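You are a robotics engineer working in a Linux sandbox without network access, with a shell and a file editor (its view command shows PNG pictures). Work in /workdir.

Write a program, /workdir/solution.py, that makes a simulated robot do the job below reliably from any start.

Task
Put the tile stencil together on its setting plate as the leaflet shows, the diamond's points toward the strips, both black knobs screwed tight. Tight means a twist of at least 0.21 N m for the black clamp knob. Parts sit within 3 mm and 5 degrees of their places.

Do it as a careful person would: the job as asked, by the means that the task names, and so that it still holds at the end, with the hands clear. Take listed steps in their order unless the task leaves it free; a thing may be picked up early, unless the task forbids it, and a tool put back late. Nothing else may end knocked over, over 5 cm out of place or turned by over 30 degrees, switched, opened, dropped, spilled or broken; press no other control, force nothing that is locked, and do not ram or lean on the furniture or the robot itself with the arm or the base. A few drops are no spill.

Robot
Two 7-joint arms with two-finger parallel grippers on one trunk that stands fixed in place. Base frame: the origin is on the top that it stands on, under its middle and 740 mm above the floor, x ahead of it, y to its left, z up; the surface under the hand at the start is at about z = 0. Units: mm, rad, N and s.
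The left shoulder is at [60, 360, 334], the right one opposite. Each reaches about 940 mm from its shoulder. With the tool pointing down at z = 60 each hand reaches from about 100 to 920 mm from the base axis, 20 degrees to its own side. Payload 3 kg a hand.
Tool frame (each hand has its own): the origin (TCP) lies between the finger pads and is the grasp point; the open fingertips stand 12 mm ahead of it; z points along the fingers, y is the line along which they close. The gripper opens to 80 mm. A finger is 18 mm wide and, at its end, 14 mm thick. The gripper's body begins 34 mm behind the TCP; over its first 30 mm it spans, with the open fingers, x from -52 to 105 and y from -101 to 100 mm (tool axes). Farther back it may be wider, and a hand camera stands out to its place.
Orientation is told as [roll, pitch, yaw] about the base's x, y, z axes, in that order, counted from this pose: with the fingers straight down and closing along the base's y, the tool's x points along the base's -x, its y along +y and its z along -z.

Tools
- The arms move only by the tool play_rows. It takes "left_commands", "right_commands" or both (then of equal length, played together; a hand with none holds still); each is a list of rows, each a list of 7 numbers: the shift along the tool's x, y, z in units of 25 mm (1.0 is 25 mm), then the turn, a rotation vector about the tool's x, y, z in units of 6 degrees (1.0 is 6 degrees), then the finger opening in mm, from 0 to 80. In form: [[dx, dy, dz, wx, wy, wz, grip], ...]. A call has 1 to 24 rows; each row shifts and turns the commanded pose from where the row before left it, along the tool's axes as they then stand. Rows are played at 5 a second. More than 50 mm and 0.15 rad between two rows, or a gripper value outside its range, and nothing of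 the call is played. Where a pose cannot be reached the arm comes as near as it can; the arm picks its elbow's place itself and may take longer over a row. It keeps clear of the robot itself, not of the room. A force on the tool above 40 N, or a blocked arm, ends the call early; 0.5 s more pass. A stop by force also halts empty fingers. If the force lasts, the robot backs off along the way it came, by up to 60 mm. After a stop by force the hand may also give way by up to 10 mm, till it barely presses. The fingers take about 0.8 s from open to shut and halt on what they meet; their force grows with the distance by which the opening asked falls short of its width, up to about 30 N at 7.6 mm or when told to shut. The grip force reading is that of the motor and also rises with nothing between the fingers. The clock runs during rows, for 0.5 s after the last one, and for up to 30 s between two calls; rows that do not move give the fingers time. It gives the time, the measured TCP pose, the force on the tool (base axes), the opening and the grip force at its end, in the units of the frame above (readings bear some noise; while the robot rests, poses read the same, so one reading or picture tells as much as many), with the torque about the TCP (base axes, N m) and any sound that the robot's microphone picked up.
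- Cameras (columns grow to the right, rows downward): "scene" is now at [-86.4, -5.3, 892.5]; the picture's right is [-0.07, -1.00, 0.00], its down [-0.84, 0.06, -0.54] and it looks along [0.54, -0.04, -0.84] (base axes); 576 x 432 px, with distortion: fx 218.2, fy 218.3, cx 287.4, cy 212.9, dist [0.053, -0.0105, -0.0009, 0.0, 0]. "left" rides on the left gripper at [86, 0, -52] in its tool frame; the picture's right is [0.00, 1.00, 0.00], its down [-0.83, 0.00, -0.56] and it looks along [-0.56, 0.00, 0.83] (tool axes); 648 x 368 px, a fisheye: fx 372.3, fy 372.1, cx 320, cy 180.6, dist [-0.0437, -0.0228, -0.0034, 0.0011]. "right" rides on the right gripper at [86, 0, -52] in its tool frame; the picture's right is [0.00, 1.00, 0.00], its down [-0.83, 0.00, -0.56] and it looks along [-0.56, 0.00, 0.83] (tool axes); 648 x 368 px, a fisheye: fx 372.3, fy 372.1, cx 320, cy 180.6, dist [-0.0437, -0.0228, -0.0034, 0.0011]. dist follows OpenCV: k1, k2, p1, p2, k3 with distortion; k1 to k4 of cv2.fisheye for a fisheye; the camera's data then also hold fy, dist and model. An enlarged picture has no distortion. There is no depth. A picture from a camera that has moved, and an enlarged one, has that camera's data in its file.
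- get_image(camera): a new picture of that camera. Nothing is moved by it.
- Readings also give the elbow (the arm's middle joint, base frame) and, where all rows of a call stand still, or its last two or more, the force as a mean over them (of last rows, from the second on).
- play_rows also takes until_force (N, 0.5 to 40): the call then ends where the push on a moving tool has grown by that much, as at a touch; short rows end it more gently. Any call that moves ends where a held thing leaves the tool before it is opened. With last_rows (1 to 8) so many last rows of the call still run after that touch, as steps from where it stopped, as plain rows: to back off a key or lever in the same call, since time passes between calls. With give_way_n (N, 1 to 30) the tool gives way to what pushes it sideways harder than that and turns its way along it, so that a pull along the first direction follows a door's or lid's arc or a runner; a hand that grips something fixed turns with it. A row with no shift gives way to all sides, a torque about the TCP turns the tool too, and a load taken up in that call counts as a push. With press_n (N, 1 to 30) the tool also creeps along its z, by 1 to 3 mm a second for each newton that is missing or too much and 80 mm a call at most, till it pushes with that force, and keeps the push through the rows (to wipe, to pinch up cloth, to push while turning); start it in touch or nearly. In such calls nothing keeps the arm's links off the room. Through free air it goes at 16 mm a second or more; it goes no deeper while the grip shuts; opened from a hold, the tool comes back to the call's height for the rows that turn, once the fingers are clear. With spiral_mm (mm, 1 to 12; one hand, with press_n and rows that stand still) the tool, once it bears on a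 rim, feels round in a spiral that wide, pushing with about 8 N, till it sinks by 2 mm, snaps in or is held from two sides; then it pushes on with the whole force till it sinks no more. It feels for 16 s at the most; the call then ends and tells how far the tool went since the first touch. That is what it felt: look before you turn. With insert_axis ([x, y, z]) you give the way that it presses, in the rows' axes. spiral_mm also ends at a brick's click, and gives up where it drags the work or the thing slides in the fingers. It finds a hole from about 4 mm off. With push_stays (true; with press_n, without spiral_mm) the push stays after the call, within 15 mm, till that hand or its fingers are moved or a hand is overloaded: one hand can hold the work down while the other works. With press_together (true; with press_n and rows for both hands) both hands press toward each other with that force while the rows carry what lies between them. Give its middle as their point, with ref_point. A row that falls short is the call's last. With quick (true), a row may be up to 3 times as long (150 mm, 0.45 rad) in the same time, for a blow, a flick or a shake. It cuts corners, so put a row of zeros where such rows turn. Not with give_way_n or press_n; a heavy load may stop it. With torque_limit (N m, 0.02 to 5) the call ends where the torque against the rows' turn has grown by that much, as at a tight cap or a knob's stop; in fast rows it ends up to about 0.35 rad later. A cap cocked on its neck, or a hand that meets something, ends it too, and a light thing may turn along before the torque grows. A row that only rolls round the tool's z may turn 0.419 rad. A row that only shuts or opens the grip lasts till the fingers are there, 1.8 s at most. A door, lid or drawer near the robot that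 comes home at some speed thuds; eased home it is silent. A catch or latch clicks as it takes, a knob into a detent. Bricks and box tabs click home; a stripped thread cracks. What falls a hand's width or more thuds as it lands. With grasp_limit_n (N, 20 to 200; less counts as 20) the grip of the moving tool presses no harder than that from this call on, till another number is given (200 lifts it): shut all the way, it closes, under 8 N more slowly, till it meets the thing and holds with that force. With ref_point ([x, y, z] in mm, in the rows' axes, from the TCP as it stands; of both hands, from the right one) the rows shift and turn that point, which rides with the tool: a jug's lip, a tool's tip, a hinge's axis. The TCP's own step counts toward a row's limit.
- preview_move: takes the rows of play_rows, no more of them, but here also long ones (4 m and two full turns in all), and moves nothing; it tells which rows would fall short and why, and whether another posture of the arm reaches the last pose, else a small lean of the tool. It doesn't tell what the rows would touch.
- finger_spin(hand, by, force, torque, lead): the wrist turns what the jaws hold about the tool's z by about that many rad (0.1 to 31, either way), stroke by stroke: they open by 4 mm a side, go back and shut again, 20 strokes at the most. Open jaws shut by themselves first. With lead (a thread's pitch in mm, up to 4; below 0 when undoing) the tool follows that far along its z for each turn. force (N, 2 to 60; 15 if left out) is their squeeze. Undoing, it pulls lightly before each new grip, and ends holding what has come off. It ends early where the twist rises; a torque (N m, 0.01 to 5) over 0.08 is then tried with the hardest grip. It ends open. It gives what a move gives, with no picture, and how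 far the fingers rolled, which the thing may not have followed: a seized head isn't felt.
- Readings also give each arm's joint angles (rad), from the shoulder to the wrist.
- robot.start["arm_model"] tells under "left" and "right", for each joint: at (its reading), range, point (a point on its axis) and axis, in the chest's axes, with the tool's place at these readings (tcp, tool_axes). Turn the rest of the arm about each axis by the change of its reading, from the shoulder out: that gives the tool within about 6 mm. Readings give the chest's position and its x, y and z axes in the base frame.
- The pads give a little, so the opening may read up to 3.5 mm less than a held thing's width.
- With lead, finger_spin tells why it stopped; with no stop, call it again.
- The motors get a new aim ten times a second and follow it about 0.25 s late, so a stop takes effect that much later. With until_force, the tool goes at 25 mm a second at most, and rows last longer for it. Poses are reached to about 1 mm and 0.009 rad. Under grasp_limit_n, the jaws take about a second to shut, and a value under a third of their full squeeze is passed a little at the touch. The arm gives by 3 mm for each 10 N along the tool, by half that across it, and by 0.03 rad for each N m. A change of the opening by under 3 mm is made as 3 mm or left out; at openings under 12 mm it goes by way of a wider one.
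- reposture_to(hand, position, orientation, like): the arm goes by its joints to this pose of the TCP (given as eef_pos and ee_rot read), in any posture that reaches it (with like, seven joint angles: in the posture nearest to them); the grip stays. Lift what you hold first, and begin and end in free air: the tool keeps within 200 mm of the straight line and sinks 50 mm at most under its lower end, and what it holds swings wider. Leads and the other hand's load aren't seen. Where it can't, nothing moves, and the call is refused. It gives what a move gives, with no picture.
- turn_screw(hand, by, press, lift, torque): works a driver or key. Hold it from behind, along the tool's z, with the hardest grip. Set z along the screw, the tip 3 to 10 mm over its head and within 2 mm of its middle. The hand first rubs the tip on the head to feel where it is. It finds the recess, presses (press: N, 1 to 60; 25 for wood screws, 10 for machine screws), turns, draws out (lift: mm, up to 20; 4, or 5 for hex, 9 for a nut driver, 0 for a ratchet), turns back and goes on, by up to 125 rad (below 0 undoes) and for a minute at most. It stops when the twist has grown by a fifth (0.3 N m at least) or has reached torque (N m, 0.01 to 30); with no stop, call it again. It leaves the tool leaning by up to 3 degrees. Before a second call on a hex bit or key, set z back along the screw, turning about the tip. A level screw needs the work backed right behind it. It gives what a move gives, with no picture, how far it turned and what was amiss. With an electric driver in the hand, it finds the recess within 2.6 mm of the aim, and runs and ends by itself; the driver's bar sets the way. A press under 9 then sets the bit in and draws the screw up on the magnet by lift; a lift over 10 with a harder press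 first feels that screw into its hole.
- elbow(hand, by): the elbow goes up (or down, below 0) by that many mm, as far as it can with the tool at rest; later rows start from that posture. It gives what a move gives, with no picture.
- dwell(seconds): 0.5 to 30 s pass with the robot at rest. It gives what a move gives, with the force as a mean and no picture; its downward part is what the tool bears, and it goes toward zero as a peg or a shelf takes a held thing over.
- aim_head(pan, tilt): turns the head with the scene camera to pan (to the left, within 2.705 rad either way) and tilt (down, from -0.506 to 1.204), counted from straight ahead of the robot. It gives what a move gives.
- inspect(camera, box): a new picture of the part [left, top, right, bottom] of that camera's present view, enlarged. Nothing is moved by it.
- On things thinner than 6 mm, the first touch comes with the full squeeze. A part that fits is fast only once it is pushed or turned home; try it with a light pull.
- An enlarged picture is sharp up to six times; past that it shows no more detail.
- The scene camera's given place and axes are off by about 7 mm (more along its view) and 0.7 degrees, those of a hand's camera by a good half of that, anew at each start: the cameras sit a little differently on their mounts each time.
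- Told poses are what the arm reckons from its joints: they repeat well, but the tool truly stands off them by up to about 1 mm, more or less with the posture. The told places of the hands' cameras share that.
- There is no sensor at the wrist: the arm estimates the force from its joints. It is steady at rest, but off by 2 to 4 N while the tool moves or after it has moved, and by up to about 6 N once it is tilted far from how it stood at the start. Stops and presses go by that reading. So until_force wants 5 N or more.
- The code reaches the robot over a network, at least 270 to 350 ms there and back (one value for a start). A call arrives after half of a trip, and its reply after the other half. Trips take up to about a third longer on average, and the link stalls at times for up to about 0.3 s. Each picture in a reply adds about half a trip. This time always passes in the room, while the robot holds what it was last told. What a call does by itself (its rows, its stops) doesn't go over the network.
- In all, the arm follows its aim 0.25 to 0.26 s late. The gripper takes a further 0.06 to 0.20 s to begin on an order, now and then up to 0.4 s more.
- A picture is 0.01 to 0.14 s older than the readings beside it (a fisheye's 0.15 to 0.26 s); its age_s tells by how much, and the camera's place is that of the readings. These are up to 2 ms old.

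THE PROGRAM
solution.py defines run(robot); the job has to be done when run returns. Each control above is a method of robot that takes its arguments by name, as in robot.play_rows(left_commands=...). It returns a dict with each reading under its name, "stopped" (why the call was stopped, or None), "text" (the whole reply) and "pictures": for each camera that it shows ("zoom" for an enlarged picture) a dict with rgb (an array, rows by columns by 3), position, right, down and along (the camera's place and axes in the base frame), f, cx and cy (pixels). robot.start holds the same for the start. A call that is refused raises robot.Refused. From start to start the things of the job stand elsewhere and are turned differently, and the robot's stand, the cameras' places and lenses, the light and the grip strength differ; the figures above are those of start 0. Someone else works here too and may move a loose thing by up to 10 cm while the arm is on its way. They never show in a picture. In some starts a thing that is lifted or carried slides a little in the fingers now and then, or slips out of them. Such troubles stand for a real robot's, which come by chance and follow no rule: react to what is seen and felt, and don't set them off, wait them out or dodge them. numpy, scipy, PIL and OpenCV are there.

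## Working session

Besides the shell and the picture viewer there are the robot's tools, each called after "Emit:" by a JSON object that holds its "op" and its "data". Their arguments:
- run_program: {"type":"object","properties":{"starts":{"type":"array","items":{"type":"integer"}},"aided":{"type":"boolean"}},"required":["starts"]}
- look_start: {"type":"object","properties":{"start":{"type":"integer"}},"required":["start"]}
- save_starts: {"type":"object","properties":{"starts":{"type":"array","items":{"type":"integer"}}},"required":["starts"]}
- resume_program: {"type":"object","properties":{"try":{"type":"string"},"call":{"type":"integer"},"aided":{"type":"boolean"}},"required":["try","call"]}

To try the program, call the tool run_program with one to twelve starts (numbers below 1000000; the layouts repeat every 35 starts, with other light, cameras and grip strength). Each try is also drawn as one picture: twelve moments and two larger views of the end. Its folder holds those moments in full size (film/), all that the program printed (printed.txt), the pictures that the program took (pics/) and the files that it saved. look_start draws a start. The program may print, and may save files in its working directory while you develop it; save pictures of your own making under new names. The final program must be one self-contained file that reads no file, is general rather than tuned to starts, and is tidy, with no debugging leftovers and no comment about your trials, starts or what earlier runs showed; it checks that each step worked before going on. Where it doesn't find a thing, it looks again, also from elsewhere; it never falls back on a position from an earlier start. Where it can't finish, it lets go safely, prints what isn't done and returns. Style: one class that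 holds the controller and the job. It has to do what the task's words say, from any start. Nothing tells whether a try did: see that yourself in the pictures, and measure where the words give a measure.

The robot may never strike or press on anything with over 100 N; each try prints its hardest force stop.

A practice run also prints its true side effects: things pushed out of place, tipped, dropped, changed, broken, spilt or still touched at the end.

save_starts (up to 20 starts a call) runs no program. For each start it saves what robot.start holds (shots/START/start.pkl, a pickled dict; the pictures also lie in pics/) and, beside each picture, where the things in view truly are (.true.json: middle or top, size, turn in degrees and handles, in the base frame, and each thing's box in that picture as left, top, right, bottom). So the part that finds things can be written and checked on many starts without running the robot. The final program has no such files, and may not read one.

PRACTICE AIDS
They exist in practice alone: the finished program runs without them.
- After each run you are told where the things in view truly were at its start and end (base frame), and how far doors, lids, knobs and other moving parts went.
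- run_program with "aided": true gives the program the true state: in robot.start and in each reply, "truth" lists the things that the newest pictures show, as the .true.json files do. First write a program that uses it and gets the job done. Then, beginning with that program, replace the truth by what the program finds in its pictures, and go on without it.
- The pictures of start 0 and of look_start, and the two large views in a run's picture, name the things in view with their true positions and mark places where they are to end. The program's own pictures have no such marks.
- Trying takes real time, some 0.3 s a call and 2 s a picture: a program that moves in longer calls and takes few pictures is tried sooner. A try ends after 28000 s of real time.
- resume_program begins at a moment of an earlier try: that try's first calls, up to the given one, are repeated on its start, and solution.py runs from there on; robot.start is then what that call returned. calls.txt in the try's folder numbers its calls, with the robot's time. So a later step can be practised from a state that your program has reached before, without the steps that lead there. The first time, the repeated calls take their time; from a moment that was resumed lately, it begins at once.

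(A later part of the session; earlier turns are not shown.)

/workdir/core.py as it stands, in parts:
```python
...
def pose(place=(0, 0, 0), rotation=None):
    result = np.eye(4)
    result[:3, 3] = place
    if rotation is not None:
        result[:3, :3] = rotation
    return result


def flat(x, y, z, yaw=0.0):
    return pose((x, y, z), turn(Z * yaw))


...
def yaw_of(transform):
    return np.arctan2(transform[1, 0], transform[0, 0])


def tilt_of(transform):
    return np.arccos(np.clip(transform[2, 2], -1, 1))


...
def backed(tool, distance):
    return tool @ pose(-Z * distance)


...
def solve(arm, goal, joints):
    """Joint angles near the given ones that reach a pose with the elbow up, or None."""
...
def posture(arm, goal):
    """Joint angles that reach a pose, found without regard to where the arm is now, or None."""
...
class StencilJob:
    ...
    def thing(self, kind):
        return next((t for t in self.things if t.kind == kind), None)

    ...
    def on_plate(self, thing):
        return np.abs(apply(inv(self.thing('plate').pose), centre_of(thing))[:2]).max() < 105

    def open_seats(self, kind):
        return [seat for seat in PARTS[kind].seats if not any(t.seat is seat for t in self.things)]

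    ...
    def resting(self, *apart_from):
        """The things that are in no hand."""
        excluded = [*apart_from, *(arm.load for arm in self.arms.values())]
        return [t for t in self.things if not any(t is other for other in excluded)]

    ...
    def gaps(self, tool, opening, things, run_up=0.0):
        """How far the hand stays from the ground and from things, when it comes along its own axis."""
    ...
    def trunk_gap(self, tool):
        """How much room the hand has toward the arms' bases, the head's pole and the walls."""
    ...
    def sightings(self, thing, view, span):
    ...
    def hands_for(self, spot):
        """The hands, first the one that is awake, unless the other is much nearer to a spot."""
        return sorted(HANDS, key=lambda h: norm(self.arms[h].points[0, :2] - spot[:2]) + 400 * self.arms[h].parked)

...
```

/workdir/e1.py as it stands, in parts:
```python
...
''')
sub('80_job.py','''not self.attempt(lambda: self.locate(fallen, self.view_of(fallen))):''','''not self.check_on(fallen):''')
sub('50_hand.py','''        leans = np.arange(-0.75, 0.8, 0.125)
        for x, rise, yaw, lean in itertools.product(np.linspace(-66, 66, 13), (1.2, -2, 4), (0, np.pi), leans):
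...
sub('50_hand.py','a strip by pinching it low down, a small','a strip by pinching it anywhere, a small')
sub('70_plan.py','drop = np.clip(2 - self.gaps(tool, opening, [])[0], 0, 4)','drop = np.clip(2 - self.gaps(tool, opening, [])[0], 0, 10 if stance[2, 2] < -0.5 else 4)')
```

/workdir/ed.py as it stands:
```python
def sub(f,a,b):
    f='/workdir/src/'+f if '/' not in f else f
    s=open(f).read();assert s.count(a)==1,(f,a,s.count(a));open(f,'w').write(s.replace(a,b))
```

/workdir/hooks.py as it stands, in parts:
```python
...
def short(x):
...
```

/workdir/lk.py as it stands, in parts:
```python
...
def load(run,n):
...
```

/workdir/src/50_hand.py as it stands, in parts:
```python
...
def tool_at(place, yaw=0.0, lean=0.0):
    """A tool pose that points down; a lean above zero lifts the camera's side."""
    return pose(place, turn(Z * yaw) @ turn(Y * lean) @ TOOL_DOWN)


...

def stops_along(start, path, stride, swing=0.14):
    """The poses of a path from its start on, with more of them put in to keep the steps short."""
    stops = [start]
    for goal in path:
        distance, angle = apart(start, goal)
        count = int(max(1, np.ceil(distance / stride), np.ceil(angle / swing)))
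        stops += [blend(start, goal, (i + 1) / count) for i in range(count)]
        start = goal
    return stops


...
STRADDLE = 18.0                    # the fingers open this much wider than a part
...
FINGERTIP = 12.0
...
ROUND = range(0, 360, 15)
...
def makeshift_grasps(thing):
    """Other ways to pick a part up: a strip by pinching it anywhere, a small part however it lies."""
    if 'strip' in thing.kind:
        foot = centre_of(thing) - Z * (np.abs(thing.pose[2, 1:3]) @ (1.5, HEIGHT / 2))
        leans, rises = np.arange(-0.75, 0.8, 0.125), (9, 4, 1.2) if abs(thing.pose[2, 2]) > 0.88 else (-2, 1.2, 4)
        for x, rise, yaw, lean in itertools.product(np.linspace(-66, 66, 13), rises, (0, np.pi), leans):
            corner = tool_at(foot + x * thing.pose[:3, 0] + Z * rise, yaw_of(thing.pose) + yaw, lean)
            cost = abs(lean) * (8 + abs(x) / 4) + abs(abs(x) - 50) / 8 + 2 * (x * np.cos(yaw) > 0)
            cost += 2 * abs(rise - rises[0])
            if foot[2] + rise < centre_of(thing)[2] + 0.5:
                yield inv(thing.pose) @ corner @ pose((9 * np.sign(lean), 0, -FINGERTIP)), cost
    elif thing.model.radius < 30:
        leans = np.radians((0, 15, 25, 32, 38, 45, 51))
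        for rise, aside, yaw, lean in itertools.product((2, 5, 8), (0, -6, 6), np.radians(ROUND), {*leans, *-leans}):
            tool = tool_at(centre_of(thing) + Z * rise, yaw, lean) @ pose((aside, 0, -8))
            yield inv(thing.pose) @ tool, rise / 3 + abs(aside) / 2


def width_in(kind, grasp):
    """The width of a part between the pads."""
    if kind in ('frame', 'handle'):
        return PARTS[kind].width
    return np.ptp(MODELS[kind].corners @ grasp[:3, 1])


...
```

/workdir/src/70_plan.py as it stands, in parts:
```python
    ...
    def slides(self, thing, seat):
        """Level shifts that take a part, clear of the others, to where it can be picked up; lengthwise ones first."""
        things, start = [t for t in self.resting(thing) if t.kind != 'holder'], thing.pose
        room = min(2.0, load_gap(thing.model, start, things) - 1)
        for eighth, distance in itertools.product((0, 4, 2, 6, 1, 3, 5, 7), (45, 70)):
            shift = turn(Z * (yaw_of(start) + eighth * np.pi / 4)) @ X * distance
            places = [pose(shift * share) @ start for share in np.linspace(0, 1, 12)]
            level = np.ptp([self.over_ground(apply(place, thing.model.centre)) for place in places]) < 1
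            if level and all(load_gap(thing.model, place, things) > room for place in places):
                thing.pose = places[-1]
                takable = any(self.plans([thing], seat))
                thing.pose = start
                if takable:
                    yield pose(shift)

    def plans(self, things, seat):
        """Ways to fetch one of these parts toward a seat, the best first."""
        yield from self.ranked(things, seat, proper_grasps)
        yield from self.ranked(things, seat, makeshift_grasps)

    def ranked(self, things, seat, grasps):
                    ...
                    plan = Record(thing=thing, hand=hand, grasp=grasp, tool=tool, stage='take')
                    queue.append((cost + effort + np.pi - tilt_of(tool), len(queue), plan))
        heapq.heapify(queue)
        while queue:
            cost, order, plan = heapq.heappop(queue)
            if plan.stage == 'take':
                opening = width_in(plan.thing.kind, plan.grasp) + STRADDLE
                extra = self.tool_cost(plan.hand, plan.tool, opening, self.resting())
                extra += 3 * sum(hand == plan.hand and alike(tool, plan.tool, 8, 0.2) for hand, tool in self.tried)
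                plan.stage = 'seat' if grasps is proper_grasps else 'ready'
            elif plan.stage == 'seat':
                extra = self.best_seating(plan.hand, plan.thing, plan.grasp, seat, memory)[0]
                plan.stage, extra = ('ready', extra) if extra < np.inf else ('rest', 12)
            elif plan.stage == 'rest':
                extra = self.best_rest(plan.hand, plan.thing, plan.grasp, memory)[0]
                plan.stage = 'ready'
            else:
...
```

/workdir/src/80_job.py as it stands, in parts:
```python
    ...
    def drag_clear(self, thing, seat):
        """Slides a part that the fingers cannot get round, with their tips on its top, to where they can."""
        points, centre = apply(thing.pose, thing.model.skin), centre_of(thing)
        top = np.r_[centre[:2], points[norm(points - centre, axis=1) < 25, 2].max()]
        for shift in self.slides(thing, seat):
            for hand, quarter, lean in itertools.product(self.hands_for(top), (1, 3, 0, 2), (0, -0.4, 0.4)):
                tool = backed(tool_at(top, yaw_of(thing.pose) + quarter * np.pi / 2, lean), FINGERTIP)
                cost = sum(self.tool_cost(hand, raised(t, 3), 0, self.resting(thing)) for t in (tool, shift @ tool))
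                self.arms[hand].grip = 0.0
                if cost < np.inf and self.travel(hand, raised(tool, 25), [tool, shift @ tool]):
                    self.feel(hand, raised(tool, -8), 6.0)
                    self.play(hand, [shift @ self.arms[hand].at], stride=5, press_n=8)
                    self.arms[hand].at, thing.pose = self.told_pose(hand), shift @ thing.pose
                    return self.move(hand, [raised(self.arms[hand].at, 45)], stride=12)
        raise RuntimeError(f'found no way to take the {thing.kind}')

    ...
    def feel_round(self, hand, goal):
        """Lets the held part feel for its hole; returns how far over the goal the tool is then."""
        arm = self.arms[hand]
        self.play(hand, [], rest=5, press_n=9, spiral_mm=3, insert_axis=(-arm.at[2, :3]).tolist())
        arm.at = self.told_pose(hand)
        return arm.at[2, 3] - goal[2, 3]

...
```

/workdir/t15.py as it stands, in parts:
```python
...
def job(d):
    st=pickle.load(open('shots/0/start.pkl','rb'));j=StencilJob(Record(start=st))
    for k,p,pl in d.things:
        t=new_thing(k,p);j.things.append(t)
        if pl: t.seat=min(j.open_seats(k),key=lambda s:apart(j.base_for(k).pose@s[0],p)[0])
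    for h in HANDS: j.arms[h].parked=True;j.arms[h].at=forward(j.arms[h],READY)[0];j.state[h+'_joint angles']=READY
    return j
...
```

```bash
cd /workdir; cut -c1-175 probe.txt | sed 's/the arm would meet//; s/  */ /g' | head -130
```

```text
66 140 0 0 0 d 34 [ 1.3 0.7 0.1 2. -0.2 0.5 -3.5] SHORT row 2, 3 (row 2: the robot's body; short by 76.0 mm and 0.0 rad; no clear posture r
66 140 0 0 1 d 88 [ 1.5 0.7 0. 2. 0. 0.5 -0.5] SHORT row 2, 3 (row 2: the robot's body; short by 18.0 mm and 0.0 rad; no clear posture r
66 140 0 0.26 0 d 53 [ 1.1 0.7 0.3 2.1 -0.3 0.1 -3.5] SHORT row 2, 3 (row 2: the robot's body; short by 37.0 mm and 0.0 rad; no clear posture r
66 140 0 0.26 1 d 101 [ 1.3 0.7 0.2 2.1 0.3 0.1 -0.8] SHORT row 3 (row 3: the robot's body; short by 14.0 mm and 0.0 rad; no clear posture reac
66 140 0 0.52 0 d 78 [ 0.9 0.8 0.4 2.2 -0.4 -0.2 -3.5] SHORT row 3 (row 3: the robot's body; short by 46.0 mm and 0.0 rad; no clear posture reac
66 140 0 0.52 1 d 117 [ 0.9 0.8 0.6 2.2 0.5 -0.2 -1.2] ok
66 140 0 0.78 0 d 107 [ 0.8 0.9 0.5 2.2 -0.6 -0.5 -3.5] ok
66 140 0 0.78 1 d 134 [ 0.5 1.2 1. 2.2 0.4 -0.5 -1.6] ok
66 140 0.5 0.52 0 d 80 [ 1.5 0.7 0. 2.3 0. -0.3 -3.2] SHORT row 3 (row 3: the robot's body; short by 47.0 mm and 0.0 rad; no clear posture reac
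66 140 0.5 0.52 1 d 112 [ 1.5 0.7 0. 2.3 0. -0.3 -0. ] ok
66 140 -0.5 0.52 0 d 80 [1.1 0.7 0.4 2.1 0.9 0.3 1.1] SHORT row 3 (row 3: the robot's body; short by 45.0 mm and 0.0 rad; no clear posture reac
66 140 -0.5 0.52 1 d 112 [ 1.1 0.7 0.4 2.1 0.9 0.3 -2. ] ok
66 120 0 0 0 d 14 [ 1.4 0.7 0.1 1.9 -0.2 0.5 -3.5] SHORT row 2, 3 (row 2: the robot's body; short by 92.0 mm and 0.0 rad; no clear posture r
66 120 0 0 1 d 68 [ 1.5 0.7 0. 1.9 0. 0.5 -0.5] SHORT row 2, 3 (row 2: the robot's body; short by 39.0 mm and 0.0 rad; no clear posture r
66 120 0 0.26 0 d 33 [ 1.1 0.7 0.3 2.1 -0.3 0.2 -3.5] SHORT row 2, 3 (row 2: the robot's body; short by 56.0 mm and 0.0 rad; no clear posture r
66 120 0 0.26 1 d 81 [ 1.3 0.7 0.1 2.1 0.2 0.2 -0.8] SHORT row 2, 3 (row 2: the robot's body; short by 12.0 mm and 0.0 rad; no clear posture r
66 120 0 0.52 0 d 58 [ 0.9 0.8 0.4 2.2 -0.4 -0.2 -3.5] SHORT row 2, 3 (row 2: the robot's body; short by 20.0 mm and 0.0 rad; no clear posture r
66 120 0 0.52 1 d 97 [ 1. 0.8 0.6 2.2 0.4 -0.2 -1.2] SHORT row 3 (row 3: the robot's body; short by 15.0 mm and 0.0 rad; no clear posture reac
66 120 0 0.78 0 d 87 [ 0.8 0.9 0.5 2.2 -0.6 -0.5 -3.5] SHORT row 3 (row 3: the robot's body; short by 27.0 mm and 0.0 rad; no clear posture reac
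66 120 0 0.78 1 d 114 [ 0.5 1.2 0.9 2.2 0.3 -0.4 -1.5] ok
66 120 0.5 0.52 0 d 61 [ 1.5 0.7 -0. 2.2 -0. -0.3 -3.1] SHORT row 2, 3 (row 2: the robot's body; short by 20.0 mm and 0.0 rad; no clear posture r
66 120 0.5 0.52 1 d 92 [ 1.5 0.7 -0. 2.2 -0. -0.3 0. ] SHORT row 3 (row 3: the robot's body; short by 27.0 mm and 0.0 rad; no clear posture reac
66 120 -0.5 0.52 0 d 61 [1.1 0.7 0.4 2. 0.9 0.3 1.2] SHORT row 2, 3 (row 2: the robot's body; short by 20.0 mm and 0.0 rad; no clear posture r
66 120 -0.5 0.52 1 d 92 [ 1.1 0.7 0.4 2. 0.9 0.3 -1.9] SHORT row 3 (row 3: the robot's body; short by 28.0 mm and 0.0 rad; no clear posture reac
66 108 0 0 0 d 2 [ 1.4 0.7 0.1 1.9 -0.2 0.5 -3.5] SHORT row 1, 2, 3 (row 1: the robot's body; short by 11.0 mm and 0.035 rad; no clear post
66 108 0 0 1 d 56 [ 1.5 0.7 0. 1.9 0. 0.5 -0.5] SHORT row 2, 3 (row 2: the robot's body; short by 51.0 mm and 0.0 rad; no clear posture r
66 108 0 0.26 0 d 21 [ 1.2 0.7 0.3 2. -0.3 0.2 -3.5] SHORT row 2, 3 (row 2: the robot's body; short by 67.0 mm and 0.0 rad; no clear posture r
66 108 0 0.26 1 d 69 [ 1.4 0.7 0.1 2. 0.2 0.2 -0.7] SHORT row 2, 3 (row 2: the robot's body; short by 25.0 mm and 0.0 rad; no clear posture r
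66 108 0 0.52 0 d 46 [ 1. 0.8 0.4 2.1 -0.4 -0.1 -3.5] SHORT row 2, 3 (row 2: the robot's body; short by 23.0 mm and 0.0 rad; no clear posture r
66 108 0 0.52 1 d 85 [ 1. 0.8 0.5 2.1 0.4 -0.1 -1.1] SHORT row 3 (row 3: the robot's body; short by 39.0 mm and 0.0 rad; no clear posture reac
66 108 0 0.78 0 d 75 [ 0.8 1. 0.5 2.1 -0.6 -0.4 -3.5] SHORT row 3 (row 3: the robot's body; short by 42.0 mm and 0.0 rad; no clear posture reac
66 108 0 0.78 1 d 102 [ 0.6 1.1 0.9 2.2 0.3 -0.4 -1.4] SHORT row 3 (row 3: the robot's body; short by 4.0 mm and 0.0 rad; no clear posture reach
66 108 0.5 0.52 0 d 49 [ 1.5 0.7 -0. 2.2 -0. -0.3 -3.1] SHORT row 2, 3 (row 2: the robot's body; short by 23.0 mm and 0.0 rad; no clear posture r
66 108 0.5 0.52 1 d 80 [ 1.5 0.7 -0. 2.2 -0. -0.3 0. ] SHORT row 2, 3 (row 2: the robot's body; short by 4.0 mm and 0.0 rad; no clear posture re
66 108 -0.5 0.52 0 d 49 [1.1 0.7 0.4 2. 0.8 0.3 1.2] SHORT row 2, 3 (row 2: the robot's body; short by 22.0 mm and 0.0 rad; no clear posture r
66 108 -0.5 0.52 1 d 80 [ 1.1 0.7 0.4 2. 0.8 0.3 -1.9] SHORT row 2, 3 (row 2: the robot's body; short by 4.0 mm and 0.0 rad; no clear posture re
66 90 0 0 1 d 38 [ 1.5 0.8 0. 1.8 0. 0.6 -0.5] SHORT row 2, 3 (row 2: the robot's body; short by 70.0 mm and 0.0 rad; no clear posture r
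66 90 0 0.26 0 d 4 [ 1.2 0.8 0.3 2. -0.2 0.2 -3.5] SHORT row 2, 3 (row 2: the robot's body; short by 76.0 mm and 0.0 rad; no clear posture r
66 90 0 0.26 1 d 51 [ 1.4 0.7 0.1 2. 0.2 0.2 -0.7] SHORT row 2, 3 (row 2: the robot's body; short by 44.0 mm and 0.0 rad; no clear posture r
66 90 0 0.52 0 d 28 [ 1. 0.8 0.4 2.1 -0.4 -0.1 -3.5] SHORT row 2, 3 (row 2: the robot's body; short by 23.0 mm and 0.0 rad; no clear posture r
66 90 0 0.52 1 d 67 [ 1.1 0.8 0.5 2.1 0.4 -0.1 -1.1] SHORT row 2, 3 (row 2: the robot's body; short by 16.0 mm and 0.0 rad; no clear posture r
66 90 0 0.78 0 d 57 [ 0.9 1. 0.5 2.1 -0.5 -0.4 -3.5] SHORT row 2, 3 (row 2: the robot's body; short by 6.0 mm and 0.0 rad; no clear posture re
66 90 0 0.78 1 d 84 [ 0.7 1.1 0.9 2.1 0.3 -0.4 -1.3] SHORT row 3 (row 3: the robot's body; short by 32.0 mm and 0.0 rad; no clear posture reac
66 90 0.5 0.52 0 d 33 [ 1.5 0.8 -0. 2.1 -0. -0.3 -3.1] SHORT row 2, 3 (row 2: the other arm; short by 23.0 mm and 0.0 rad; no clear posture reac
66 90 0.5 0.52 1 d 62 [ 1.5 0.8 -0. 2.1 -0. -0.3 0.1] SHORT row 2, 3 (row 2: the robot's body; short by 22.0 mm and 0.0 rad; no clear posture r
66 90 -0.5 0.52 0 d 33 [1.2 0.8 0.3 1.9 0.8 0.3 1.3] SHORT row 2, 3 (row 2: the robot's body; short by 23.0 mm and 0.0 rad; no clear posture r
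66 90 -0.5 0.52 1 d 62 [ 1.2 0.8 0.3 1.9 0.8 0.3 -1.8] SHORT row 2, 3 (row 2: the robot's body; short by 23.0 mm and 0.0 rad; no clear posture r
30 140 0 0 0 d 34 [ 1.4 0.8 -0. 1.7 0. 0.6 1.9] SHORT row 2, 3 (row 2: the robot's body; short by 76.0 mm and 0.0 rad; no clear posture r
30 140 0 0 1 d 88 [ 1.4 0.8 -0. 1.7 0. 0.6 -1.2] SHORT row 1, 2, 3 (row 1: the robot's body; short by 115.0 mm and 2.199 rad; no clear pos
30 140 0 0.26 0 d 53 [1.2 0.8 0.1 1.8 0.3 0.5 1.6] SHORT row 2, 3 (row 2: the robot's body; short by 37.0 mm and 0.0 rad; no clear posture r
30 140 0 0.26 1 d 101 [ 1.2 0.8 0.1 1.8 0.3 0.5 -1.6] SHORT row 1, 2, 3 (row 1: the robot's body; short by 110.0 mm and 2.164 rad; no clear pos
30 140 0 0.52 0 d 78 [1.1 0.8 0.2 1.8 0.7 0.6 1.2] SHORT row 3 (row 3: the robot's body; short by 46.0 mm and 0.0 rad; no clear posture reac
30 140 0 0.52 1 d 117 [ 1.1 0.8 0.2 1.8 0.7 0.6 -1.9] SHORT row 1, 2, 3 (row 1: the robot's body; short by 108.0 mm and 2.094 rad; another post
30 140 0 0.78 0 d 107 [1. 0.9 0.3 1.7 1. 0.7 0.9] ok
30 140 0 0.78 1 d 134 [ 1. 0.9 0.3 1.7 1. 0.7 -2.2] SHORT row 1, 2, 3 (row 1: the robot's body; short by 111.0 mm and 2.059 rad; another post
30 140 0.5 0.52 0 d 80 [1. 0.8 0.4 1.9 0.8 0.2 1.5] SHORT row 3 (row 3: the robot's body; short by 45.0 mm and 0.0 rad; no clear posture reac
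30 140 0.5 0.52 1 d 112 [ 1. 0.8 0.4 1.9 0.7 0.1 -1.5] ok
30 140 -0.5 0.52 0 d 80 [1.2 0.9 0.1 1.6 0.5 0.9 0.9] SHORT row 3 (row 3: the robot's body; short by 47.0 mm and 0.0 rad; no clear posture reac
30 140 -0.5 0.52 1 d 112 [ 1.2 0.9 0.1 1.6 0.5 0.9 -2.2] SHORT row 1, 2, 3 (row 1: the robot's body; short by 110.0 mm and 1.676 rad; another post
30 120 0 0 0 d 14 [ 1.4 0.8 -0. 1.7 0. 0.6 1.9] SHORT row 2, 3 (row 2: the robot's body; short by 93.0 mm and 0.0 rad; no clear posture r
30 120 0 0 1 d 68 [ 1.4 0.8 -0. 1.7 0. 0.6 -1.2] SHORT row 1, 2, 3 (row 1: the robot's body; short by 122.0 mm and 2.217 rad; no clear pos
30 120 0 0.26 0 d 33 [1.3 0.8 0.1 1.7 0.3 0.5 1.6] SHORT row 2, 3 (row 2: the robot's body; short by 56.0 mm and 0.0 rad; no clear posture r
30 120 0 0.26 1 d 81 [ 1.3 0.8 0.1 1.7 0.3 0.5 -1.5] SHORT row 1, 2, 3 (row 1: the robot's body; short by 115.0 mm and 2.182 rad; no clear pos
30 120 0 0.52 0 d 58 [1.1 0.8 0.2 1.8 0.7 0.5 1.2] SHORT row 2, 3 (row 2: the robot's body; short by 20.0 mm and 0.0 rad; no clear posture r
30 120 0 0.52 1 d 97 [ 1.1 0.8 0.2 1.8 0.7 0.5 -1.9] SHORT row 1, 2, 3 (row 1: the robot's body; short by 112.0 mm and 2.112 rad; no clear pos
30 120 0 0.78 0 d 87 [1. 0.9 0.3 1.7 1. 0.7 0.9] SHORT row 3 (row 3: the robot's body; short by 27.0 mm and 0.0 rad; no clear posture reac
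30 120 0 0.78 1 d 114 [ 1. 0.9 0.3 1.7 1. 0.7 -2.2] SHORT row 1, 2, 3 (row 1: the robot's body; short by 113.0 mm and 2.077 rad; another post
30 120 0.5 0.52 0 d 61 [1.1 0.8 0.4 1.9 0.7 0.1 1.6] SHORT row 2, 3 (row 2: the robot's body; short by 20.0 mm and 0.0 rad; no clear posture r
30 120 0.5 0.52 1 d 92 [ 1. 0.8 0.4 1.9 0.7 0.1 -1.5] SHORT row 3 (row 3: the robot's body; short by 30.0 mm and 0.0 rad; no clear posture reac
30 120 -0.5 0.52 0 d 61 [1.2 0.9 0.1 1.5 0.5 0.9 0.9] SHORT row 2, 3 (row 2: the robot's body; short by 22.0 mm and 0.0 rad; no clear posture r
30 120 -0.5 0.52 1 d 92 [ 1.2 0.9 0.1 1.5 0.5 0.9 -2.2] SHORT row 1, 2, 3 (row 1: the robot's body; short by 114.0 mm and 1.71 rad; no clear post
30 108 0 0 0 d 2 [ 1.4 0.8 -0. 1.7 0. 0.6 2. ] SHORT row 1, 2, 3 (row 1: the robot's body; short by 12.0 mm and 0.0 rad; no clear postur
30 108 0 0 1 d 56 [ 1.4 0.8 -0. 1.7 0. 0.6 -1.2] SHORT row 1, 2, 3 (row 1: the robot's body; short by 126.0 mm and 2.217 rad; no clear pos
30 108 0 0.26 0 d 21 [1.3 0.8 0.1 1.7 0.3 0.5 1.6] SHORT row 2, 3 (row 2: the robot's body; short by 67.0 mm and 0.0 rad; no clear posture r
30 108 0 0.26 1 d 69 [ 1.3 0.8 0.1 1.7 0.3 0.5 -1.5] SHORT row 1, 2, 3 (row 1: the robot's body; short by 119.0 mm and 2.182 rad; no clear pos
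30 108 0 0.52 0 d 46 [1.2 0.8 0.2 1.7 0.7 0.5 1.2] SHORT row 2, 3 (row 2: the robot's body; short by 22.0 mm and 0.0 rad; no clear posture r
30 108 0 0.52 1 d 85 [ 1.2 0.8 0.2 1.7 0.7 0.5 -1.9] SHORT row 1, 2, 3 (row 1: the robot's body; short by 115.0 mm and 2.129 rad; no clear pos
30 108 0 0.78 0 d 75 [1.1 0.9 0.3 1.7 1. 0.7 0.9] SHORT row 3 (row 3: the robot's body; short by 42.0 mm and 0.0 rad; no clear posture reac
30 108 0 0.78 1 d 102 [ 1.1 0.9 0.3 1.7 1. 0.7 -2.2] SHORT row 1, 2, 3 (row 1: the robot's body; short by 115.0 mm and 2.094 rad; no clear pos
30 108 0.5 0.52 0 d 49 [1.1 0.8 0.4 1.9 0.7 0.1 1.6] SHORT row 2, 3 (row 2: the robot's body; short by 23.0 mm and 0.0 rad; no clear posture r
30 108 0.5 0.52 1 d 80 [ 1.1 0.8 0.4 1.9 0.6 0.1 -1.5] SHORT row 2, 3 (row 2: the robot's body; short by 4.0 mm and 0.0 rad; no clear posture re
30 108 -0.5 0.52 0 d 49 [1.2 0.9 0.1 1.5 0.5 0.9 1. ] SHORT row 2, 3 (row 2: the robot's body; short by 22.0 mm and 0.0 rad; no clear posture r
30 108 -0.5 0.52 1 d 80 [ 1.2 0.9 0.1 1.5 0.5 0.9 -2.2] SHORT row 1, 2, 3 (row 1: the robot's body; short by 117.0 mm and 1.71 rad; no clear post
30 90 0 0 0 d -14 [ 1.5 0.9 -0. 1.6 0. 0.7 2. ] SHORT row 1, 2, 3 (row 1: the robot's body; short by 24.0 mm and 0.017 rad; no clear post
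30 90 0 0 1 d 38 [ 1.5 0.9 -0. 1.6 0. 0.7 -1.2] SHORT row 1, 2, 3 (row 1: the robot's body; short by 134.0 mm and 2.234 rad; no clear pos
30 90 0 0.26 0 d 4 [1.3 0.8 0.1 1.7 0.3 0.5 1.7] SHORT row 2, 3 (row 2: the robot's body; short by 76.0 mm and 0.0 rad; no clear posture r
30 90 0 0.26 1 d 51 [ 1.3 0.8 0.1 1.7 0.3 0.5 -1.5] SHORT row 1, 2, 3 (row 1: the robot's body; short by 126.0 mm and 2.199 rad; no clear pos
30 90 0 0.52 0 d 28 [1.2 0.9 0.2 1.7 0.7 0.5 1.3] SHORT row 2, 3 (row 2: the robot's body; short by 22.0 mm and 0.0 rad; no clear posture r
30 90 0 0.52 1 d 67 [ 1.2 0.9 0.2 1.7 0.7 0.5 -1.9] SHORT row 1, 2, 3 (row 1: the robot's body; short by 121.0 mm and 2.147 rad; no clear pos
30 90 0 0.78 0 d 57 [1.1 0.9 0.3 1.7 1. 0.6 1. ] SHORT row 2, 3 (row 2: the robot's body; short by 6.0 mm and 0.0 rad; no clear posture re
30 90 0 0.78 1 d 84 [ 1.1 0.9 0.3 1.7 1. 0.6 -2.2] SHORT row 1, 2, 3 (row 1: the robot's body; short by 119.0 mm and 2.094 rad; no clear pos
30 90 0.5 0.52 0 d 33 [ 0.7 1. 0.6 1.8 -0.7 0.1 -3.5] SHORT row 2, 3 (row 2: the robot's body; short by 23.0 mm and 0.0 rad; no clear posture r
30 90 0.5 0.52 1 d 62 [ 1.1 0.9 0.4 1.9 0.6 0.1 -1.4] SHORT row 2, 3 (row 2: the robot's body; short by 23.0 mm and 0.0 rad; no clear posture r
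30 90 -0.5 0.52 0 d 33 [1.2 0.9 0.1 1.5 0.5 0.9 1. ] SHORT row 2, 3 (row 2: the robot's body; short by 22.0 mm and 0.0 rad; no clear posture r
30 90 -0.5 0.52 1 d 62 [ 1.2 0.9 0.1 1.5 0.5 0.9 -2.2] SHORT row 1, 2, 3 (row 1: the robot's body; short by 123.0 mm and 1.728 rad; no clear pos
100 140 0 0 0 d 34 [ 1.6 0.6 -0. 2.1 0. 0.4 -2.9] SHORT row 1, 2, 3 (row 1: the robot's body; short by 136.0 mm and 0.593 rad; no clear pos
100 140 0 0 1 d 88 [1.6 0.6 0. 2.1 0. 0.4 0.2] SHORT row 1, 2, 3 (row 1: the robot's body; short by 6.0 mm and 0.052 rad; no clear postu
100 140 0 0.26 0 d 53 [ 1.7 0.6 -0.1 2.2 -0.1 0. -2.8] SHORT row 1, 2, 3 (row 1: the robot's body; short by 122.0 mm and 0.524 rad; no clear pos
100 140 0 0.26 1 d 101 [ 1.7 0.6 -0.1 2.2 -0.1 0. 0.4] SHORT row 1 (row 1: the robot's body; short by 54.0 mm and 0.401 rad; no clear posture re
100 140 0 0.52 0 d 78 [ 1.9 0.7 -0.3 2.3 -0.1 -0.3 -2.7] SHORT row 1, 2, 3 (row 1: the robot's body; short by 102.0 mm and 0.471 rad; no clear pos
100 140 0 0.52 1 d 117 [ 1.9 0.7 -0.3 2.3 -0.1 -0.3 0.5] SHORT row 1, 2 (row 1: the robot's body; short by 85.0 mm and 0.628 rad; another posture 
100 140 0.5 0.52 0 d 80 [ 2.2 0.8 -0.6 2.2 -0.9 -0. -1.4] SHORT row 1, 2, 3 (row 1: the robot's body; short by 159.0 mm and 0.942 rad; no clear pos
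100 140 0.5 0.52 1 d 112 [ 2.2 0.8 -0.6 2.2 -0.9 -0. 1.8] SHORT row 1, 2, 3 (row 1: the robot's body; short by 71.0 mm and 0.384 rad; no clear post
100 140 -0.5 0.52 0 d 80 [ 1.3 0.7 0.3 2.3 -0.1 -0.3 -3.5] SHORT row 1, 2, 3 (row 1: the robot's body; short by 39.0 mm and 0.122 rad; no clear post
100 140 -0.5 0.52 1 d 112 [ 1.2 0.7 0.4 2.3 0.2 -0.3 -0.6] SHORT row 1 (row 1: the robot's body; short by 10.0 mm and 0.105 rad; another posture of 
100 120 0 0 0 d 14 [ 1.6 0.7 -0. 2. 0. 0.5 -2.9] SHORT row 1, 2, 3 (row 1: the robot's body; short by 134.0 mm and 0.593 rad; no clear pos
100 120 0 0 1 d 68 [1.6 0.7 0. 2. 0. 0.5 0.2] SHORT row 2, 3 (row 2: the other arm; short by 47.0 mm and 0.0 rad; no clear posture reac
100 120 0 0.26 0 d 33 [ 1.7 0.7 -0.1 2.1 -0.1 0.1 -2.8] SHORT row 1, 2, 3 (row 1: the robot's body; short by 120.0 mm and 0.524 rad; no clear pos
100 120 0 0.26 1 d 81 [ 1.7 0.7 -0.1 2.1 -0.1 0.1 0.3] SHORT row 1, 2, 3 (row 1: the robot's body; short by 19.0 mm and 0.14 rad; no clear postu
100 120 0 0.52 0 d 58 [ 1.9 0.7 -0.3 2.2 -0.1 -0.3 -2.7] SHORT row 1, 2, 3 (row 1: the robot's body; short by 99.0 mm and 0.454 rad; no clear post
100 120 0 0.52 1 d 97 [ 1.9 0.7 -0.3 2.2 -0.1 -0.3 0.5] SHORT row 1, 2, 3 (row 1: the robot's body; short by 67.0 mm and 0.506 rad; no clear post
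100 120 0.5 0.52 0 d 61 [ 2.2 0.8 -0.6 2.1 -0.8 -0. -1.5] SHORT row 1, 2, 3 (row 1: the robot's body; short by 156.0 mm and 0.942 rad; no clear pos
100 120 0.5 0.52 1 d 92 [ 2.2 0.8 -0.6 2.1 -0.8 -0. 1.7] SHORT row 1, 2, 3 (row 1: the robot's body; short by 56.0 mm and 0.297 rad; no clear post
100 120 -0.5 0.52 0 d 61 [ 1.3 0.7 0.3 2.2 -0.1 -0.3 -3.5] SHORT row 1, 2, 3 (row 1: the robot's body; short by 49.0 mm and 0.157 rad; no clear post
100 120 -0.5 0.52 1 d 92 [ 1.2 0.8 0.4 2.2 0.2 -0.3 -0.6] SHORT row 3 (row 3: the robot's body; short by 22.0 mm and 0.0 rad; no clear posture reac
100 108 0 0 0 d 2 [ 1.6 0.7 -0. 1.9 0. 0.5 -2.9] SHORT row 1, 2, 3 (row 1: the robot's body; short by 134.0 mm and 0.593 rad; no clear pos
100 108 0 0 1 d 56 [1.6 0.7 0. 1.9 0. 0.5 0.2] SHORT row 2, 3 (row 2: the other arm; short by 60.0 mm and 0.0 rad; no clear posture reac
100 108 0 0.26 0 d 21 [ 1.7 0.7 -0.1 2.1 -0.1 0.1 -2.8] SHORT row 1, 2, 3 (row 1: the robot's body; short by 118.0 mm and 0.524 rad; no clear pos
100 108 0 0.26 1 d 69 [ 1.7 0.7 -0.1 2.1 -0.1 0.1 0.3] SHORT row 2, 3 (row 2: the robot's body; short by 22.0 mm and 0.0 rad; no clear posture r
100 108 0 0.52 0 d 46 [ 1.9 0.8 -0.3 2.2 -0.1 -0.3 -2.7] SHORT row 1, 2, 3 (row 1: the robot's body; short by 93.0 mm and 0.436 rad; no clear post
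100 108 0 0.52 1 d 85 [ 1.9 0.8 -0.3 2.2 -0.1 -0.3 0.5] SHORT row 1, 2, 3 (row 1: the robot's body; short by 52.0 mm and 0.401 rad; no clear post
100 108 0.5 0.52 0 d 49 [ 2.1 0.8 -0.6 2.1 -0.7 0. -1.5] SHORT row 1, 2, 3 (row 1: the robot's body; short by 155.0 mm and 0.942 rad; no clear pos
100 108 0.5 0.52 1 d 80 [ 2.1 0.8 -0.6 2.1 -0.7 0. 1.6] SHORT row 1, 2, 3 (row 1: the robot's body; short by 45.0 mm and 0.244 rad; no clear post
100 108 -0.5 0.52 0 d 49 [ 1.3 0.8 0.3 2.2 -0.1 -0.3 -3.5] SHORT row 1, 2, 3 (row 1: the robot's body; short by 42.0 mm and 0.14 rad; no clear postu
100 108 -0.5 0.52 1 d 80 [ 1.2 0.8 0.4 2.2 0.2 -0.3 -0.7] SHORT row 3 (row 3: the robot's body; short by 46.0 mm and 0.0 rad; no clear posture reac
100 90 0 0 0 d -14 [ 1.6 0.7 -0. 1.9 0. 0.5 -2.9] SHORT row 1, 2, 3 (row 1: the robot's body; short by 132.0 mm and 0.593 rad; no clear pos
100 90 0 0 1 d 38 [1.6 0.7 0. 1.9 0. 0.5 0.2] SHORT row 2, 3 (row 2: the other arm; short by 79.0 mm and 0.0 rad; no clear posture reac
100 90 0 0.26 0 d 4 [ 1.7 0.7 -0.1 2. -0.1 0.1 -2.8] SHORT row 1, 2, 3 (row 1: the robot's body; short by 118.0 mm and 0.524 rad; no clear pos
100 90 0 0.26 1 d 51 [ 1.7 0.7 -0.1 2. -0.1 0.1 0.3] SHORT row 2, 3 (row 2: the robot's body; short by 40.0 mm and 0.0 rad; no clear posture r
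100 90 0 0.52 0 d 28 [ 1.9 0.8 -0.3 2.1 -0.1 -0.2 -2.7] SHORT row 1, 2, 3 (row 1: the robot's body; short by 84.0 mm and 0.401 rad; no clear post
```

```bash
cd /workdir; cat > t40.py <<'EOF'
from t15 import *
d=load('36:149',95);j=job(d)
k=min((t for t in j.things if t.kind=='knob'),key=lambda t:t.pose[0,3]);k.seat=None
k.pose=flat(103.7,-261.2,0,0.3)
print([short(t) for t in j.things if not t.seat])
arm=j.arms['left']
res=[]
for gs in (proper_grasps,makeshift_grasps):
  for g,c in gs(k):
    tool=k.pose@g
    if tilt_of(tool)<STEEP-0.2: continue
    room=j.trunk_gap(tool)
    if room>-4:
        q=posture(arm,tool)
        res.append((room,gs.__name__,short(tool),None if q is None else q.round(1),q is not None and solve(arm,backed(tool,70),q) is not None,np.round(j.gaps(tool,45,j.resting(),45),1)))
for r in sorted(res,key=lambda r:-r[0])[:40]: print(*r)
EOF
export OMP_NUM_THREADS=1 OPENBLAS_NUM_THREADS=1; timeout 300 python3 t40.py | cut -c1-200
```

```text
['board(353.1,150.7,-0.0 y0.2 t0.0)', 'plate(406.0,183.7,12.4 y7.2 t0.2)', 'leaflet(542.3,145.9,3.4 y0.2 t1.2)', 'knob(103.7,-261.2,0.0 y17.2 t0.0)', 'holder(246.8,415.4,12.5 y-89.6 t0.5)', 'holder(41
24.362717 proper_grasps (108.1,-252.9,11.7 y62.2 t120.0) None False [-50.1  -6.8]
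22.6492 proper_grasps (105.8,-252.0,11.7 y77.2 t120.0) None False [-50.1   0. ]
22.343475 proper_grasps (107.1,-254.7,19.2 y62.2 t120.0) [ 0.2  1.6  1.2  2.2  0.4 -0.5 -2.1] True [-42.5  -7.3]
20.99443 proper_grasps (106.5,-255.8,14.0 y62.2 t120.0) None False [-47.8  -6.8]
20.631554 proper_grasps (105.3,-254.0,19.2 y77.2 t120.0) None False [-42.5   6.1]
20.174042 proper_grasps (106.1,-256.6,16.5 y62.2 t120.0) None False [-45.3  -6.8]
20.088806 proper_grasps (110.1,-254.3,11.7 y47.2 t120.0) [ 0.8  0.9  0.6  2.   1.7  0.5 -2.8] True [-62.1 -13.8]
19.384155 proper_grasps (105.8,-257.3,20.3 y62.2 t120.0) [ 0.2  1.6  1.2  2.2  0.4 -0.4 -2.1] True [-41.5  -6.8]
19.282425 proper_grasps (105.0,-255.3,14.0 y77.2 t120.0) None False [-47.8   1.3]
18.463081 proper_grasps (104.9,-256.1,16.5 y77.2 t120.0) None False [-45.3   3.9]
18.093124 proper_grasps (108.7,-255.8,19.2 y47.2 t120.0) [ 0.8  0.9  0.6  2.   1.7  0.5 -2.8] True [-54.5 -13.8]
17.673264 proper_grasps (104.7,-256.9,20.3 y77.2 t120.0) None False [-41.5   7.4]
16.756493 proper_grasps (107.8,-256.8,14.0 y47.2 t120.0) [ 0.8  0.9  0.6  2.   1.7  0.5 -2.8] True [-59.8 -13.8]
15.947296 proper_grasps (107.2,-257.4,16.5 y47.2 t120.0) [ 0.8  0.9  0.6  2.   1.7  0.5 -2.8] True [-57.3 -13.8]
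15.46917 proper_grasps (108.1,-252.9,12.9 y62.2 t127.5) [ 0.3  1.5  1.1  2.2  0.5 -0.4 -2. ] True [-34.7  -6.8]
15.165283 proper_grasps (106.7,-258.0,20.3 y47.2 t120.0) [ 0.8  0.9  0.6  2.   1.7  0.5 -2.8] True [-41.5 -13.8]
13.994316 makeshift_grasps (108.7,-252.5,17.9 y60.0 t129.0) [ 0.4  1.4  1.2  2.1  0.7 -0.4 -2.2] True [-26.7  -7.9]
13.9633255 makeshift_grasps (108.7,-252.5,14.9 y60.0 t129.0) [ 0.4  1.4  1.2  2.1  0.7 -0.4 -2.1] True [-29.7  -8.2]
13.92617 makeshift_grasps (108.7,-252.5,11.9 y60.0 t129.0) [ 0.4  1.4  1.2  2.1  0.7 -0.4 -2.1] True [-32.7  -9.9]
13.759872 proper_grasps (105.8,-252.0,12.9 y77.2 t127.5) None False [-34.7   5.3]
13.30114 makeshift_grasps (106.3,-251.5,17.9 y75.0 t129.0) None False [-26.7   8.5]
13.269974 makeshift_grasps (106.3,-251.5,14.9 y75.0 t129.0) None False [-29.7   8. ]
13.232605 makeshift_grasps (106.3,-251.5,11.9 y75.0 t129.0) None False [-32.7   5. ]
13.114502 proper_grasps (111.7,-256.2,11.7 y32.2 t120.0) [ 1.   0.8  0.3  1.9  1.4  0.8 -2.6] True [-62.1 -14.9]
12.831879 proper_grasps (106.8,-255.2,20.2 y62.2 t127.5) [ 0.4  1.4  1.2  2.2  0.5 -0.5 -2. ] True [-27.4  -4.5]
11.661949 proper_grasps (106.3,-256.3,14.8 y62.2 t127.5) [ 0.4  1.4  1.1  2.1  0.5 -0.4 -2. ] True [-32.8  -5.5]
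11.334236 proper_grasps (103.5,-256.8,20.3 y92.2 t120.0) None False [-41.5   7.2]
11.294876 proper_grasps (110.1,-254.3,12.9 y47.2 t127.5) [ 0.8  0.9  0.7  2.   1.6  0.3 -2.7] True [-46.7 -13.8]
11.124115 proper_grasps (105.2,-254.6,20.2 y77.2 t127.5) None False [-27.4   8.5]
11.090477 proper_grasps (109.9,-257.3,19.2 y32.2 t120.0) [ 1.   0.8  0.3  1.9  1.4  0.8 -2.6] True [-54.5 -14.9]
10.934692 proper_grasps (105.9,-257.0,17.2 y62.2 t127.5) [ 0.4  1.4  1.1  2.1  0.5 -0.4 -2. ] True [-30.4  -4.5]
10.712597 proper_grasps (103.5,-256.0,16.5 y92.2 t120.0) None False [-45.3   3.3]
10.243538 makeshift_grasps (106.8,-255.8,16.5 y60.0 t129.0) [ 0.4  1.4  1.2  2.1  0.7 -0.4 -2.1] True [-28.1  -6.6]
10.1744995 makeshift_grasps (106.8,-255.8,19.5 y60.0 t129.0) [ 0.4  1.4  1.2  2.1  0.7 -0.4 -2.1] True [-25.1  -5.6]
10.16312 proper_grasps (103.5,-255.1,14.0 y92.2 t120.0) None False [-47.8   0.9]
10.152 makeshift_grasps (106.8,-255.8,22.5 y60.0 t129.0) [ 0.4  1.4  1.2  2.1  0.7 -0.4 -2.1] True [-22.1  -4.7]
9.955139 proper_grasps (104.9,-255.8,14.8 y77.2 t127.5) None False [-32.8   7. ]
9.709518 proper_grasps (108.8,-258.0,14.0 y32.2 t120.0) [ 1.   0.8  0.3  1.9  1.4  0.8 -2.6] True [-59.8 -14.9]
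9.550537 makeshift_grasps (105.3,-255.2,16.5 y75.0 t129.0) None False [-28.1   8.5]
9.537003 proper_grasps (103.4,-253.8,19.2 y92.2 t120.0) None False [-42.5   6.3]
```

```bash
cd /workdir; sed -n 100,126p src/40_find.py; sed -n 168,220p src/40_find.py; python3 - <<'EOF'
from ed import sub
sub('70_plan.py',"""                extra += 3 * sum(hand == plan.hand""","""                if extra < np.inf and self.gaps(plan.tool, opening - STRADDLE, self.resting(plan.thing))[1] < 0:
                    extra = np.inf   # the fingers would shut on something else
                extra += 3 * sum(hand == plan.hand""")
sub('70_plan.py',"""        for eighth, distance in itertools.product((0, 4, 2, 6, 1, 3, 5, 7), (45, 70)):
""","""        for eighth, distance in itertools.product((0, 4, 2, 6, 1, 3, 5, 7), () if self.on_plate(thing) else (45, 70)):
""")
sub('50_hand.py',"""        for rise, aside, yaw, lean in itertools.product((2, 5, 8), (0, -6, 6), np.radians(ROUND), {*leans, *-leans}):
""","""        rises = [rise for rise in (2, 5, 8, 13) if rise < np.ptp(thing.model.corners @ thing.pose[2, :3]) / 2 - 1]
        for rise, aside, yaw, lean in itertools.product(rises, (0, -6, 6), np.radians(ROUND), {*leans, *-leans}):
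""")
sub('80_job.py',"""        for shift in self.slides(thing, seat):
            for hand, quarter, lean in itertools.product(self.hands_for(top), (1, 3, 0, 2), (0, -0.4, 0.4)):
                tool = backed(tool_at(top, yaw_of(thing.pose) + quarter * np.pi / 2, lean), FINGERTIP)
""","""        yaws = yaw_of(thing.pose) + np.radians((90, 270, 180, *ROUND))
        for shift in self.slides(thing, seat):
            for hand, lean, yaw in itertools.product(self.hands_for(top), (0, -0.4, 0.4, -0.75), yaws):
                tool = backed(tool_at(top, yaw, lean), FINGERTIP)
""")
sub('80_job.py',"""stride=5, press_n=8)
""","""stride=5, press_n=8, insert_axis=down_of(tool))
""")
sub('80_job.py',"insert_axis=(-arm.at[2, :3]).tolist())","insert_axis=down_of(arm.at))")
sub('50_hand.py','''def stops_along(''','''def down_of(tool):
    """The downward direction in the tool's axes."""
    return (-tool[2, :3]).tolist()


def stops_along(''')
EOF
./build.sh
cat > t41.py <<'EOF'
from t15 import *
d=load('36:152',78);j=job(d)
k=j.thing('diamond');print(short(k))
f=j.sightings(k,d.view,25)[0];print(f.score,f.met,f.share,vars(f).keys() if hasattr(f,'__dict__') else '')
t=time.time()
for p in itertools.islice(j.plans([k],j.open_seats('diamond')[0]),6): print(short(p),round(width_in('diamond',p.grasp),1),round(time.time()-t,1))
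d=load('36:149',95);j=job(d)
k=min((t for t in j.things if t.kind=='knob'),key=lambda t:t.pose[0,3]);k.seat=None
k.pose=flat(103.7,-261.2,0,0.3)
def tr(h,g,o=()): print('travel',h,short(g),[short(x) for x in o],round(time.time()-t,1)); return False
j.travel=tr;t=time.time()
try: j.drag_clear(k,j.open_seats('knob')[0])
except RuntimeError as e: print(e,time.time()-t)
EOF
export OMP_NUM_THREADS=1 OPENBLAS_NUM_THREADS=1; timeout 500 python3 t41.py | cut -c1-200
```

```text
        part = chosen[model.skin_colour[chosen] == colour]
        total += sample(colours_of(view)[colour], project(view, points[part])[None])[0] @ facing[part]
    return total / (facing[chosen].sum() + 1e-6), facing[chosen].sum() / whole


def measure(model, place, view, others, reach, sigma, enough=0.25):
    """A coarse and a fine fit, scored by edges and colour, and by whether enough of the model is in sight."""
    result = fit(model, place, [view], others, reach, sigma)
    result = fit(model, result.pose, [view], others, reach / 2, sigma, place)
    result.colour, result.share = colour_match(view, model, result.pose, others)
    result.score = result.met * min(1.0, 1.25 * result.colour) * min(1.0, result.share / enough)
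    return result


def new_thing(kind, place):
    return Record(kind=kind, model=MODELS[kind], pose=place, seat=None, tight=False)


def centre_of(thing):
    return apply(thing.pose, thing.model.centre)


def obstacles(things):
    """The triangles of those things that can hide a part."""
    return [apply(thing.pose, thing.model.triangles) for thing in things if thing.kind != 'board']


            band = cv2.dilate(inside, np.ones((7, 7))) - inside
            template = inside / np.float32(inside.sum() + 1) - 0.6 * band / np.float32(band.sum() + 1)
            _, best, _, at = cv2.minMaxLoc(cv2.matchTemplate(window, template.astype(np.float32), cv2.TM_CCORR))
            place[:2, 3] += ratio * (corner + pixel * (np.array([left, top]) + at) - spot)
            if best > 0.2 and (np.abs(apply(place, model.centre) - middle)[:2] < span).all():
                local.append((best, place))
        local.sort(key=lambda p: -p[0])
        proposals += [(best - 0.03 * rank, place) for rank, (best, place) in enumerate(local)]   # no patch takes all
    proposals = sorted(proposals, key=lambda p: -p[0])[:50]
    return [place for _, place in sorted(proposals, key=lambda p: -p[0] - colour_match(view, model, p[1], [])[0])]


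def leeway(kind, place):
    """How far a thing may stand off a rough pose. An upright strip is taken to be plumb."""
    if kind in ('board', 'leaflet', 'plate'):
        return 20, 20, 8, 0.01, 0.01, 0.5
    if 'strip' in kind and abs(place[2, 2]) > 0.955 and abs(place[2, 0]) < 0.1:
        return covariance(place, (20, 20, 5, 0.003, 0.02, 0.5))
    return 20, 20, 8, 0.3, 0.3, 0.5


def matches(kind, view, known, middle, span, floors=(6.0,), guesses=()):
    """The matches of a kind of thing within span of a place that no known thing accounts for, the best first."""
    model, others = MODELS[kind], obstacles(known)
    results = [Record(pose=None, score=0.0, share=0.0)]
    for rank, place in enumerate([*guesses, *propose(kind, view, known, np.array(middle, float), span, floors)[:30]]):
        if rank >= len(guesses) + 10 and max(result.score for result in results) > 0.55:
            break
        result = measure(model, place, view, others, np.clip(model.radius / 18, 3, 8), leeway(kind, place))
        tilt = tilt_of(result.pose)
        result.score *= 1 + 0.08 * (tilt < 0.07) + 0.1 * (tilt < 0.7) + 0.05 * (rank < len(guesses))
        centre = apply(result.pose, model.centre)
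        if all(t.kind != kind or norm(centre_of(t) - centre) > 15 for t in known):
            results.append(result)
    return sorted(results, key=lambda result: -result.score)


def find(*arguments, **options):
    return matches(*arguments, **options)[0]


def measure_twice(model, places, views, others):
    """The pose that fits two views best, starting from rough ones that are tipped in several ways."""
    best = Record(pose=None, score=0.0)
    tips = [np.zeros(3), *(side * tip for side in (1, -1) for tip in (0.25 * Y, 0.35 * X, 0.8 * X, 1.3 * X))]
    for place, tip in itertools.product(places, tips):
        place = nudged(place, np.r_[0, 0, 0, turn(Z * yaw_of(place)) @ tip], apply(place, model.centre))
        for reach in (10, 4):
            place = fit(model, place, views, others, reach, (15, 15, 15, 0.3, 0.3, 0.3)).pose
        score = np.mean([measure(model, place, view, others, 2, (1, 1, 1, 0.01, 0.01, 0.01)).score for view in views])
        if score > best.score:
            best = Record(pose=place, score=score)
    return best
diamond(381.8,127.6,33.1 y-53.8 t89.8)
0.027386331089797822 0.6738647599075045 0.5612234089270524 dict_keys(['pose', 'met', 'count', 'colour', 'share', 'score'])
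plan[left diamond(381.8,127.6,33.1 y-53.8 t89.8) tool(372.9,121.1,54.1 y60.0 t180.0) grasp(-0.1,21.0,11.1 y179.8 t90.2)] 37.5 23.5
plan[right diamond(381.8,127.6,33.1 y-53.8 t89.8) tool(372.9,121.1,54.1 y-120.0 t180.0) grasp(-0.1,21.0,11.1 y-0.2 t90.2)] 37.5 23.5
plan[left diamond(381.8,127.6,33.1 y-53.8 t89.8) tool(372.9,121.1,54.1 y-30.0 t180.0) grasp(-0.1,21.0,11.1 y0.5 t90.2)] 32.7 23.5
plan[left diamond(381.8,127.6,33.1 y-53.8 t89.8) tool(372.9,121.1,54.1 y150.0 t180.0) grasp(-0.1,21.0,11.1 y-179.5 t90.2)] 32.7 23.5
plan[right diamond(381.8,127.6,33.1 y-53.8 t89.8) tool(372.9,121.1,54.1 y-30.0 t180.0) grasp(-0.1,21.0,11.1 y0.5 t90.2)] 32.7 23.5
plan[left diamond(381.8,127.6,33.1 y-53.8 t89.8) tool(372.9,121.1,54.1 y135.0 t180.0) grasp(-0.1,21.0,11.1 y-179.6 t90.2)] 26.6 23.5
travel left (107.5,-254.0,52.8 y62.2 t137.0) ['(107.5,-254.0,27.8 y62.2 t137.0)', '(94.2,-211.0,27.8 y62.2 t137.0)'] 10.8
travel left (107.5,-254.0,52.8 y62.2 t137.0) ['(107.5,-254.0,27.8 y62.2 t137.0)', '(67.7,-233.0,27.8 y62.2 t137.0)'] 24.1
travel left (107.5,-254.0,52.8 y62.2 t137.0) ['(107.5,-254.0,27.8 y62.2 t137.0)', '(45.6,-221.3,27.8 y62.2 t137.0)'] 25.6
found no way to take the knob 32.8838894367218
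```

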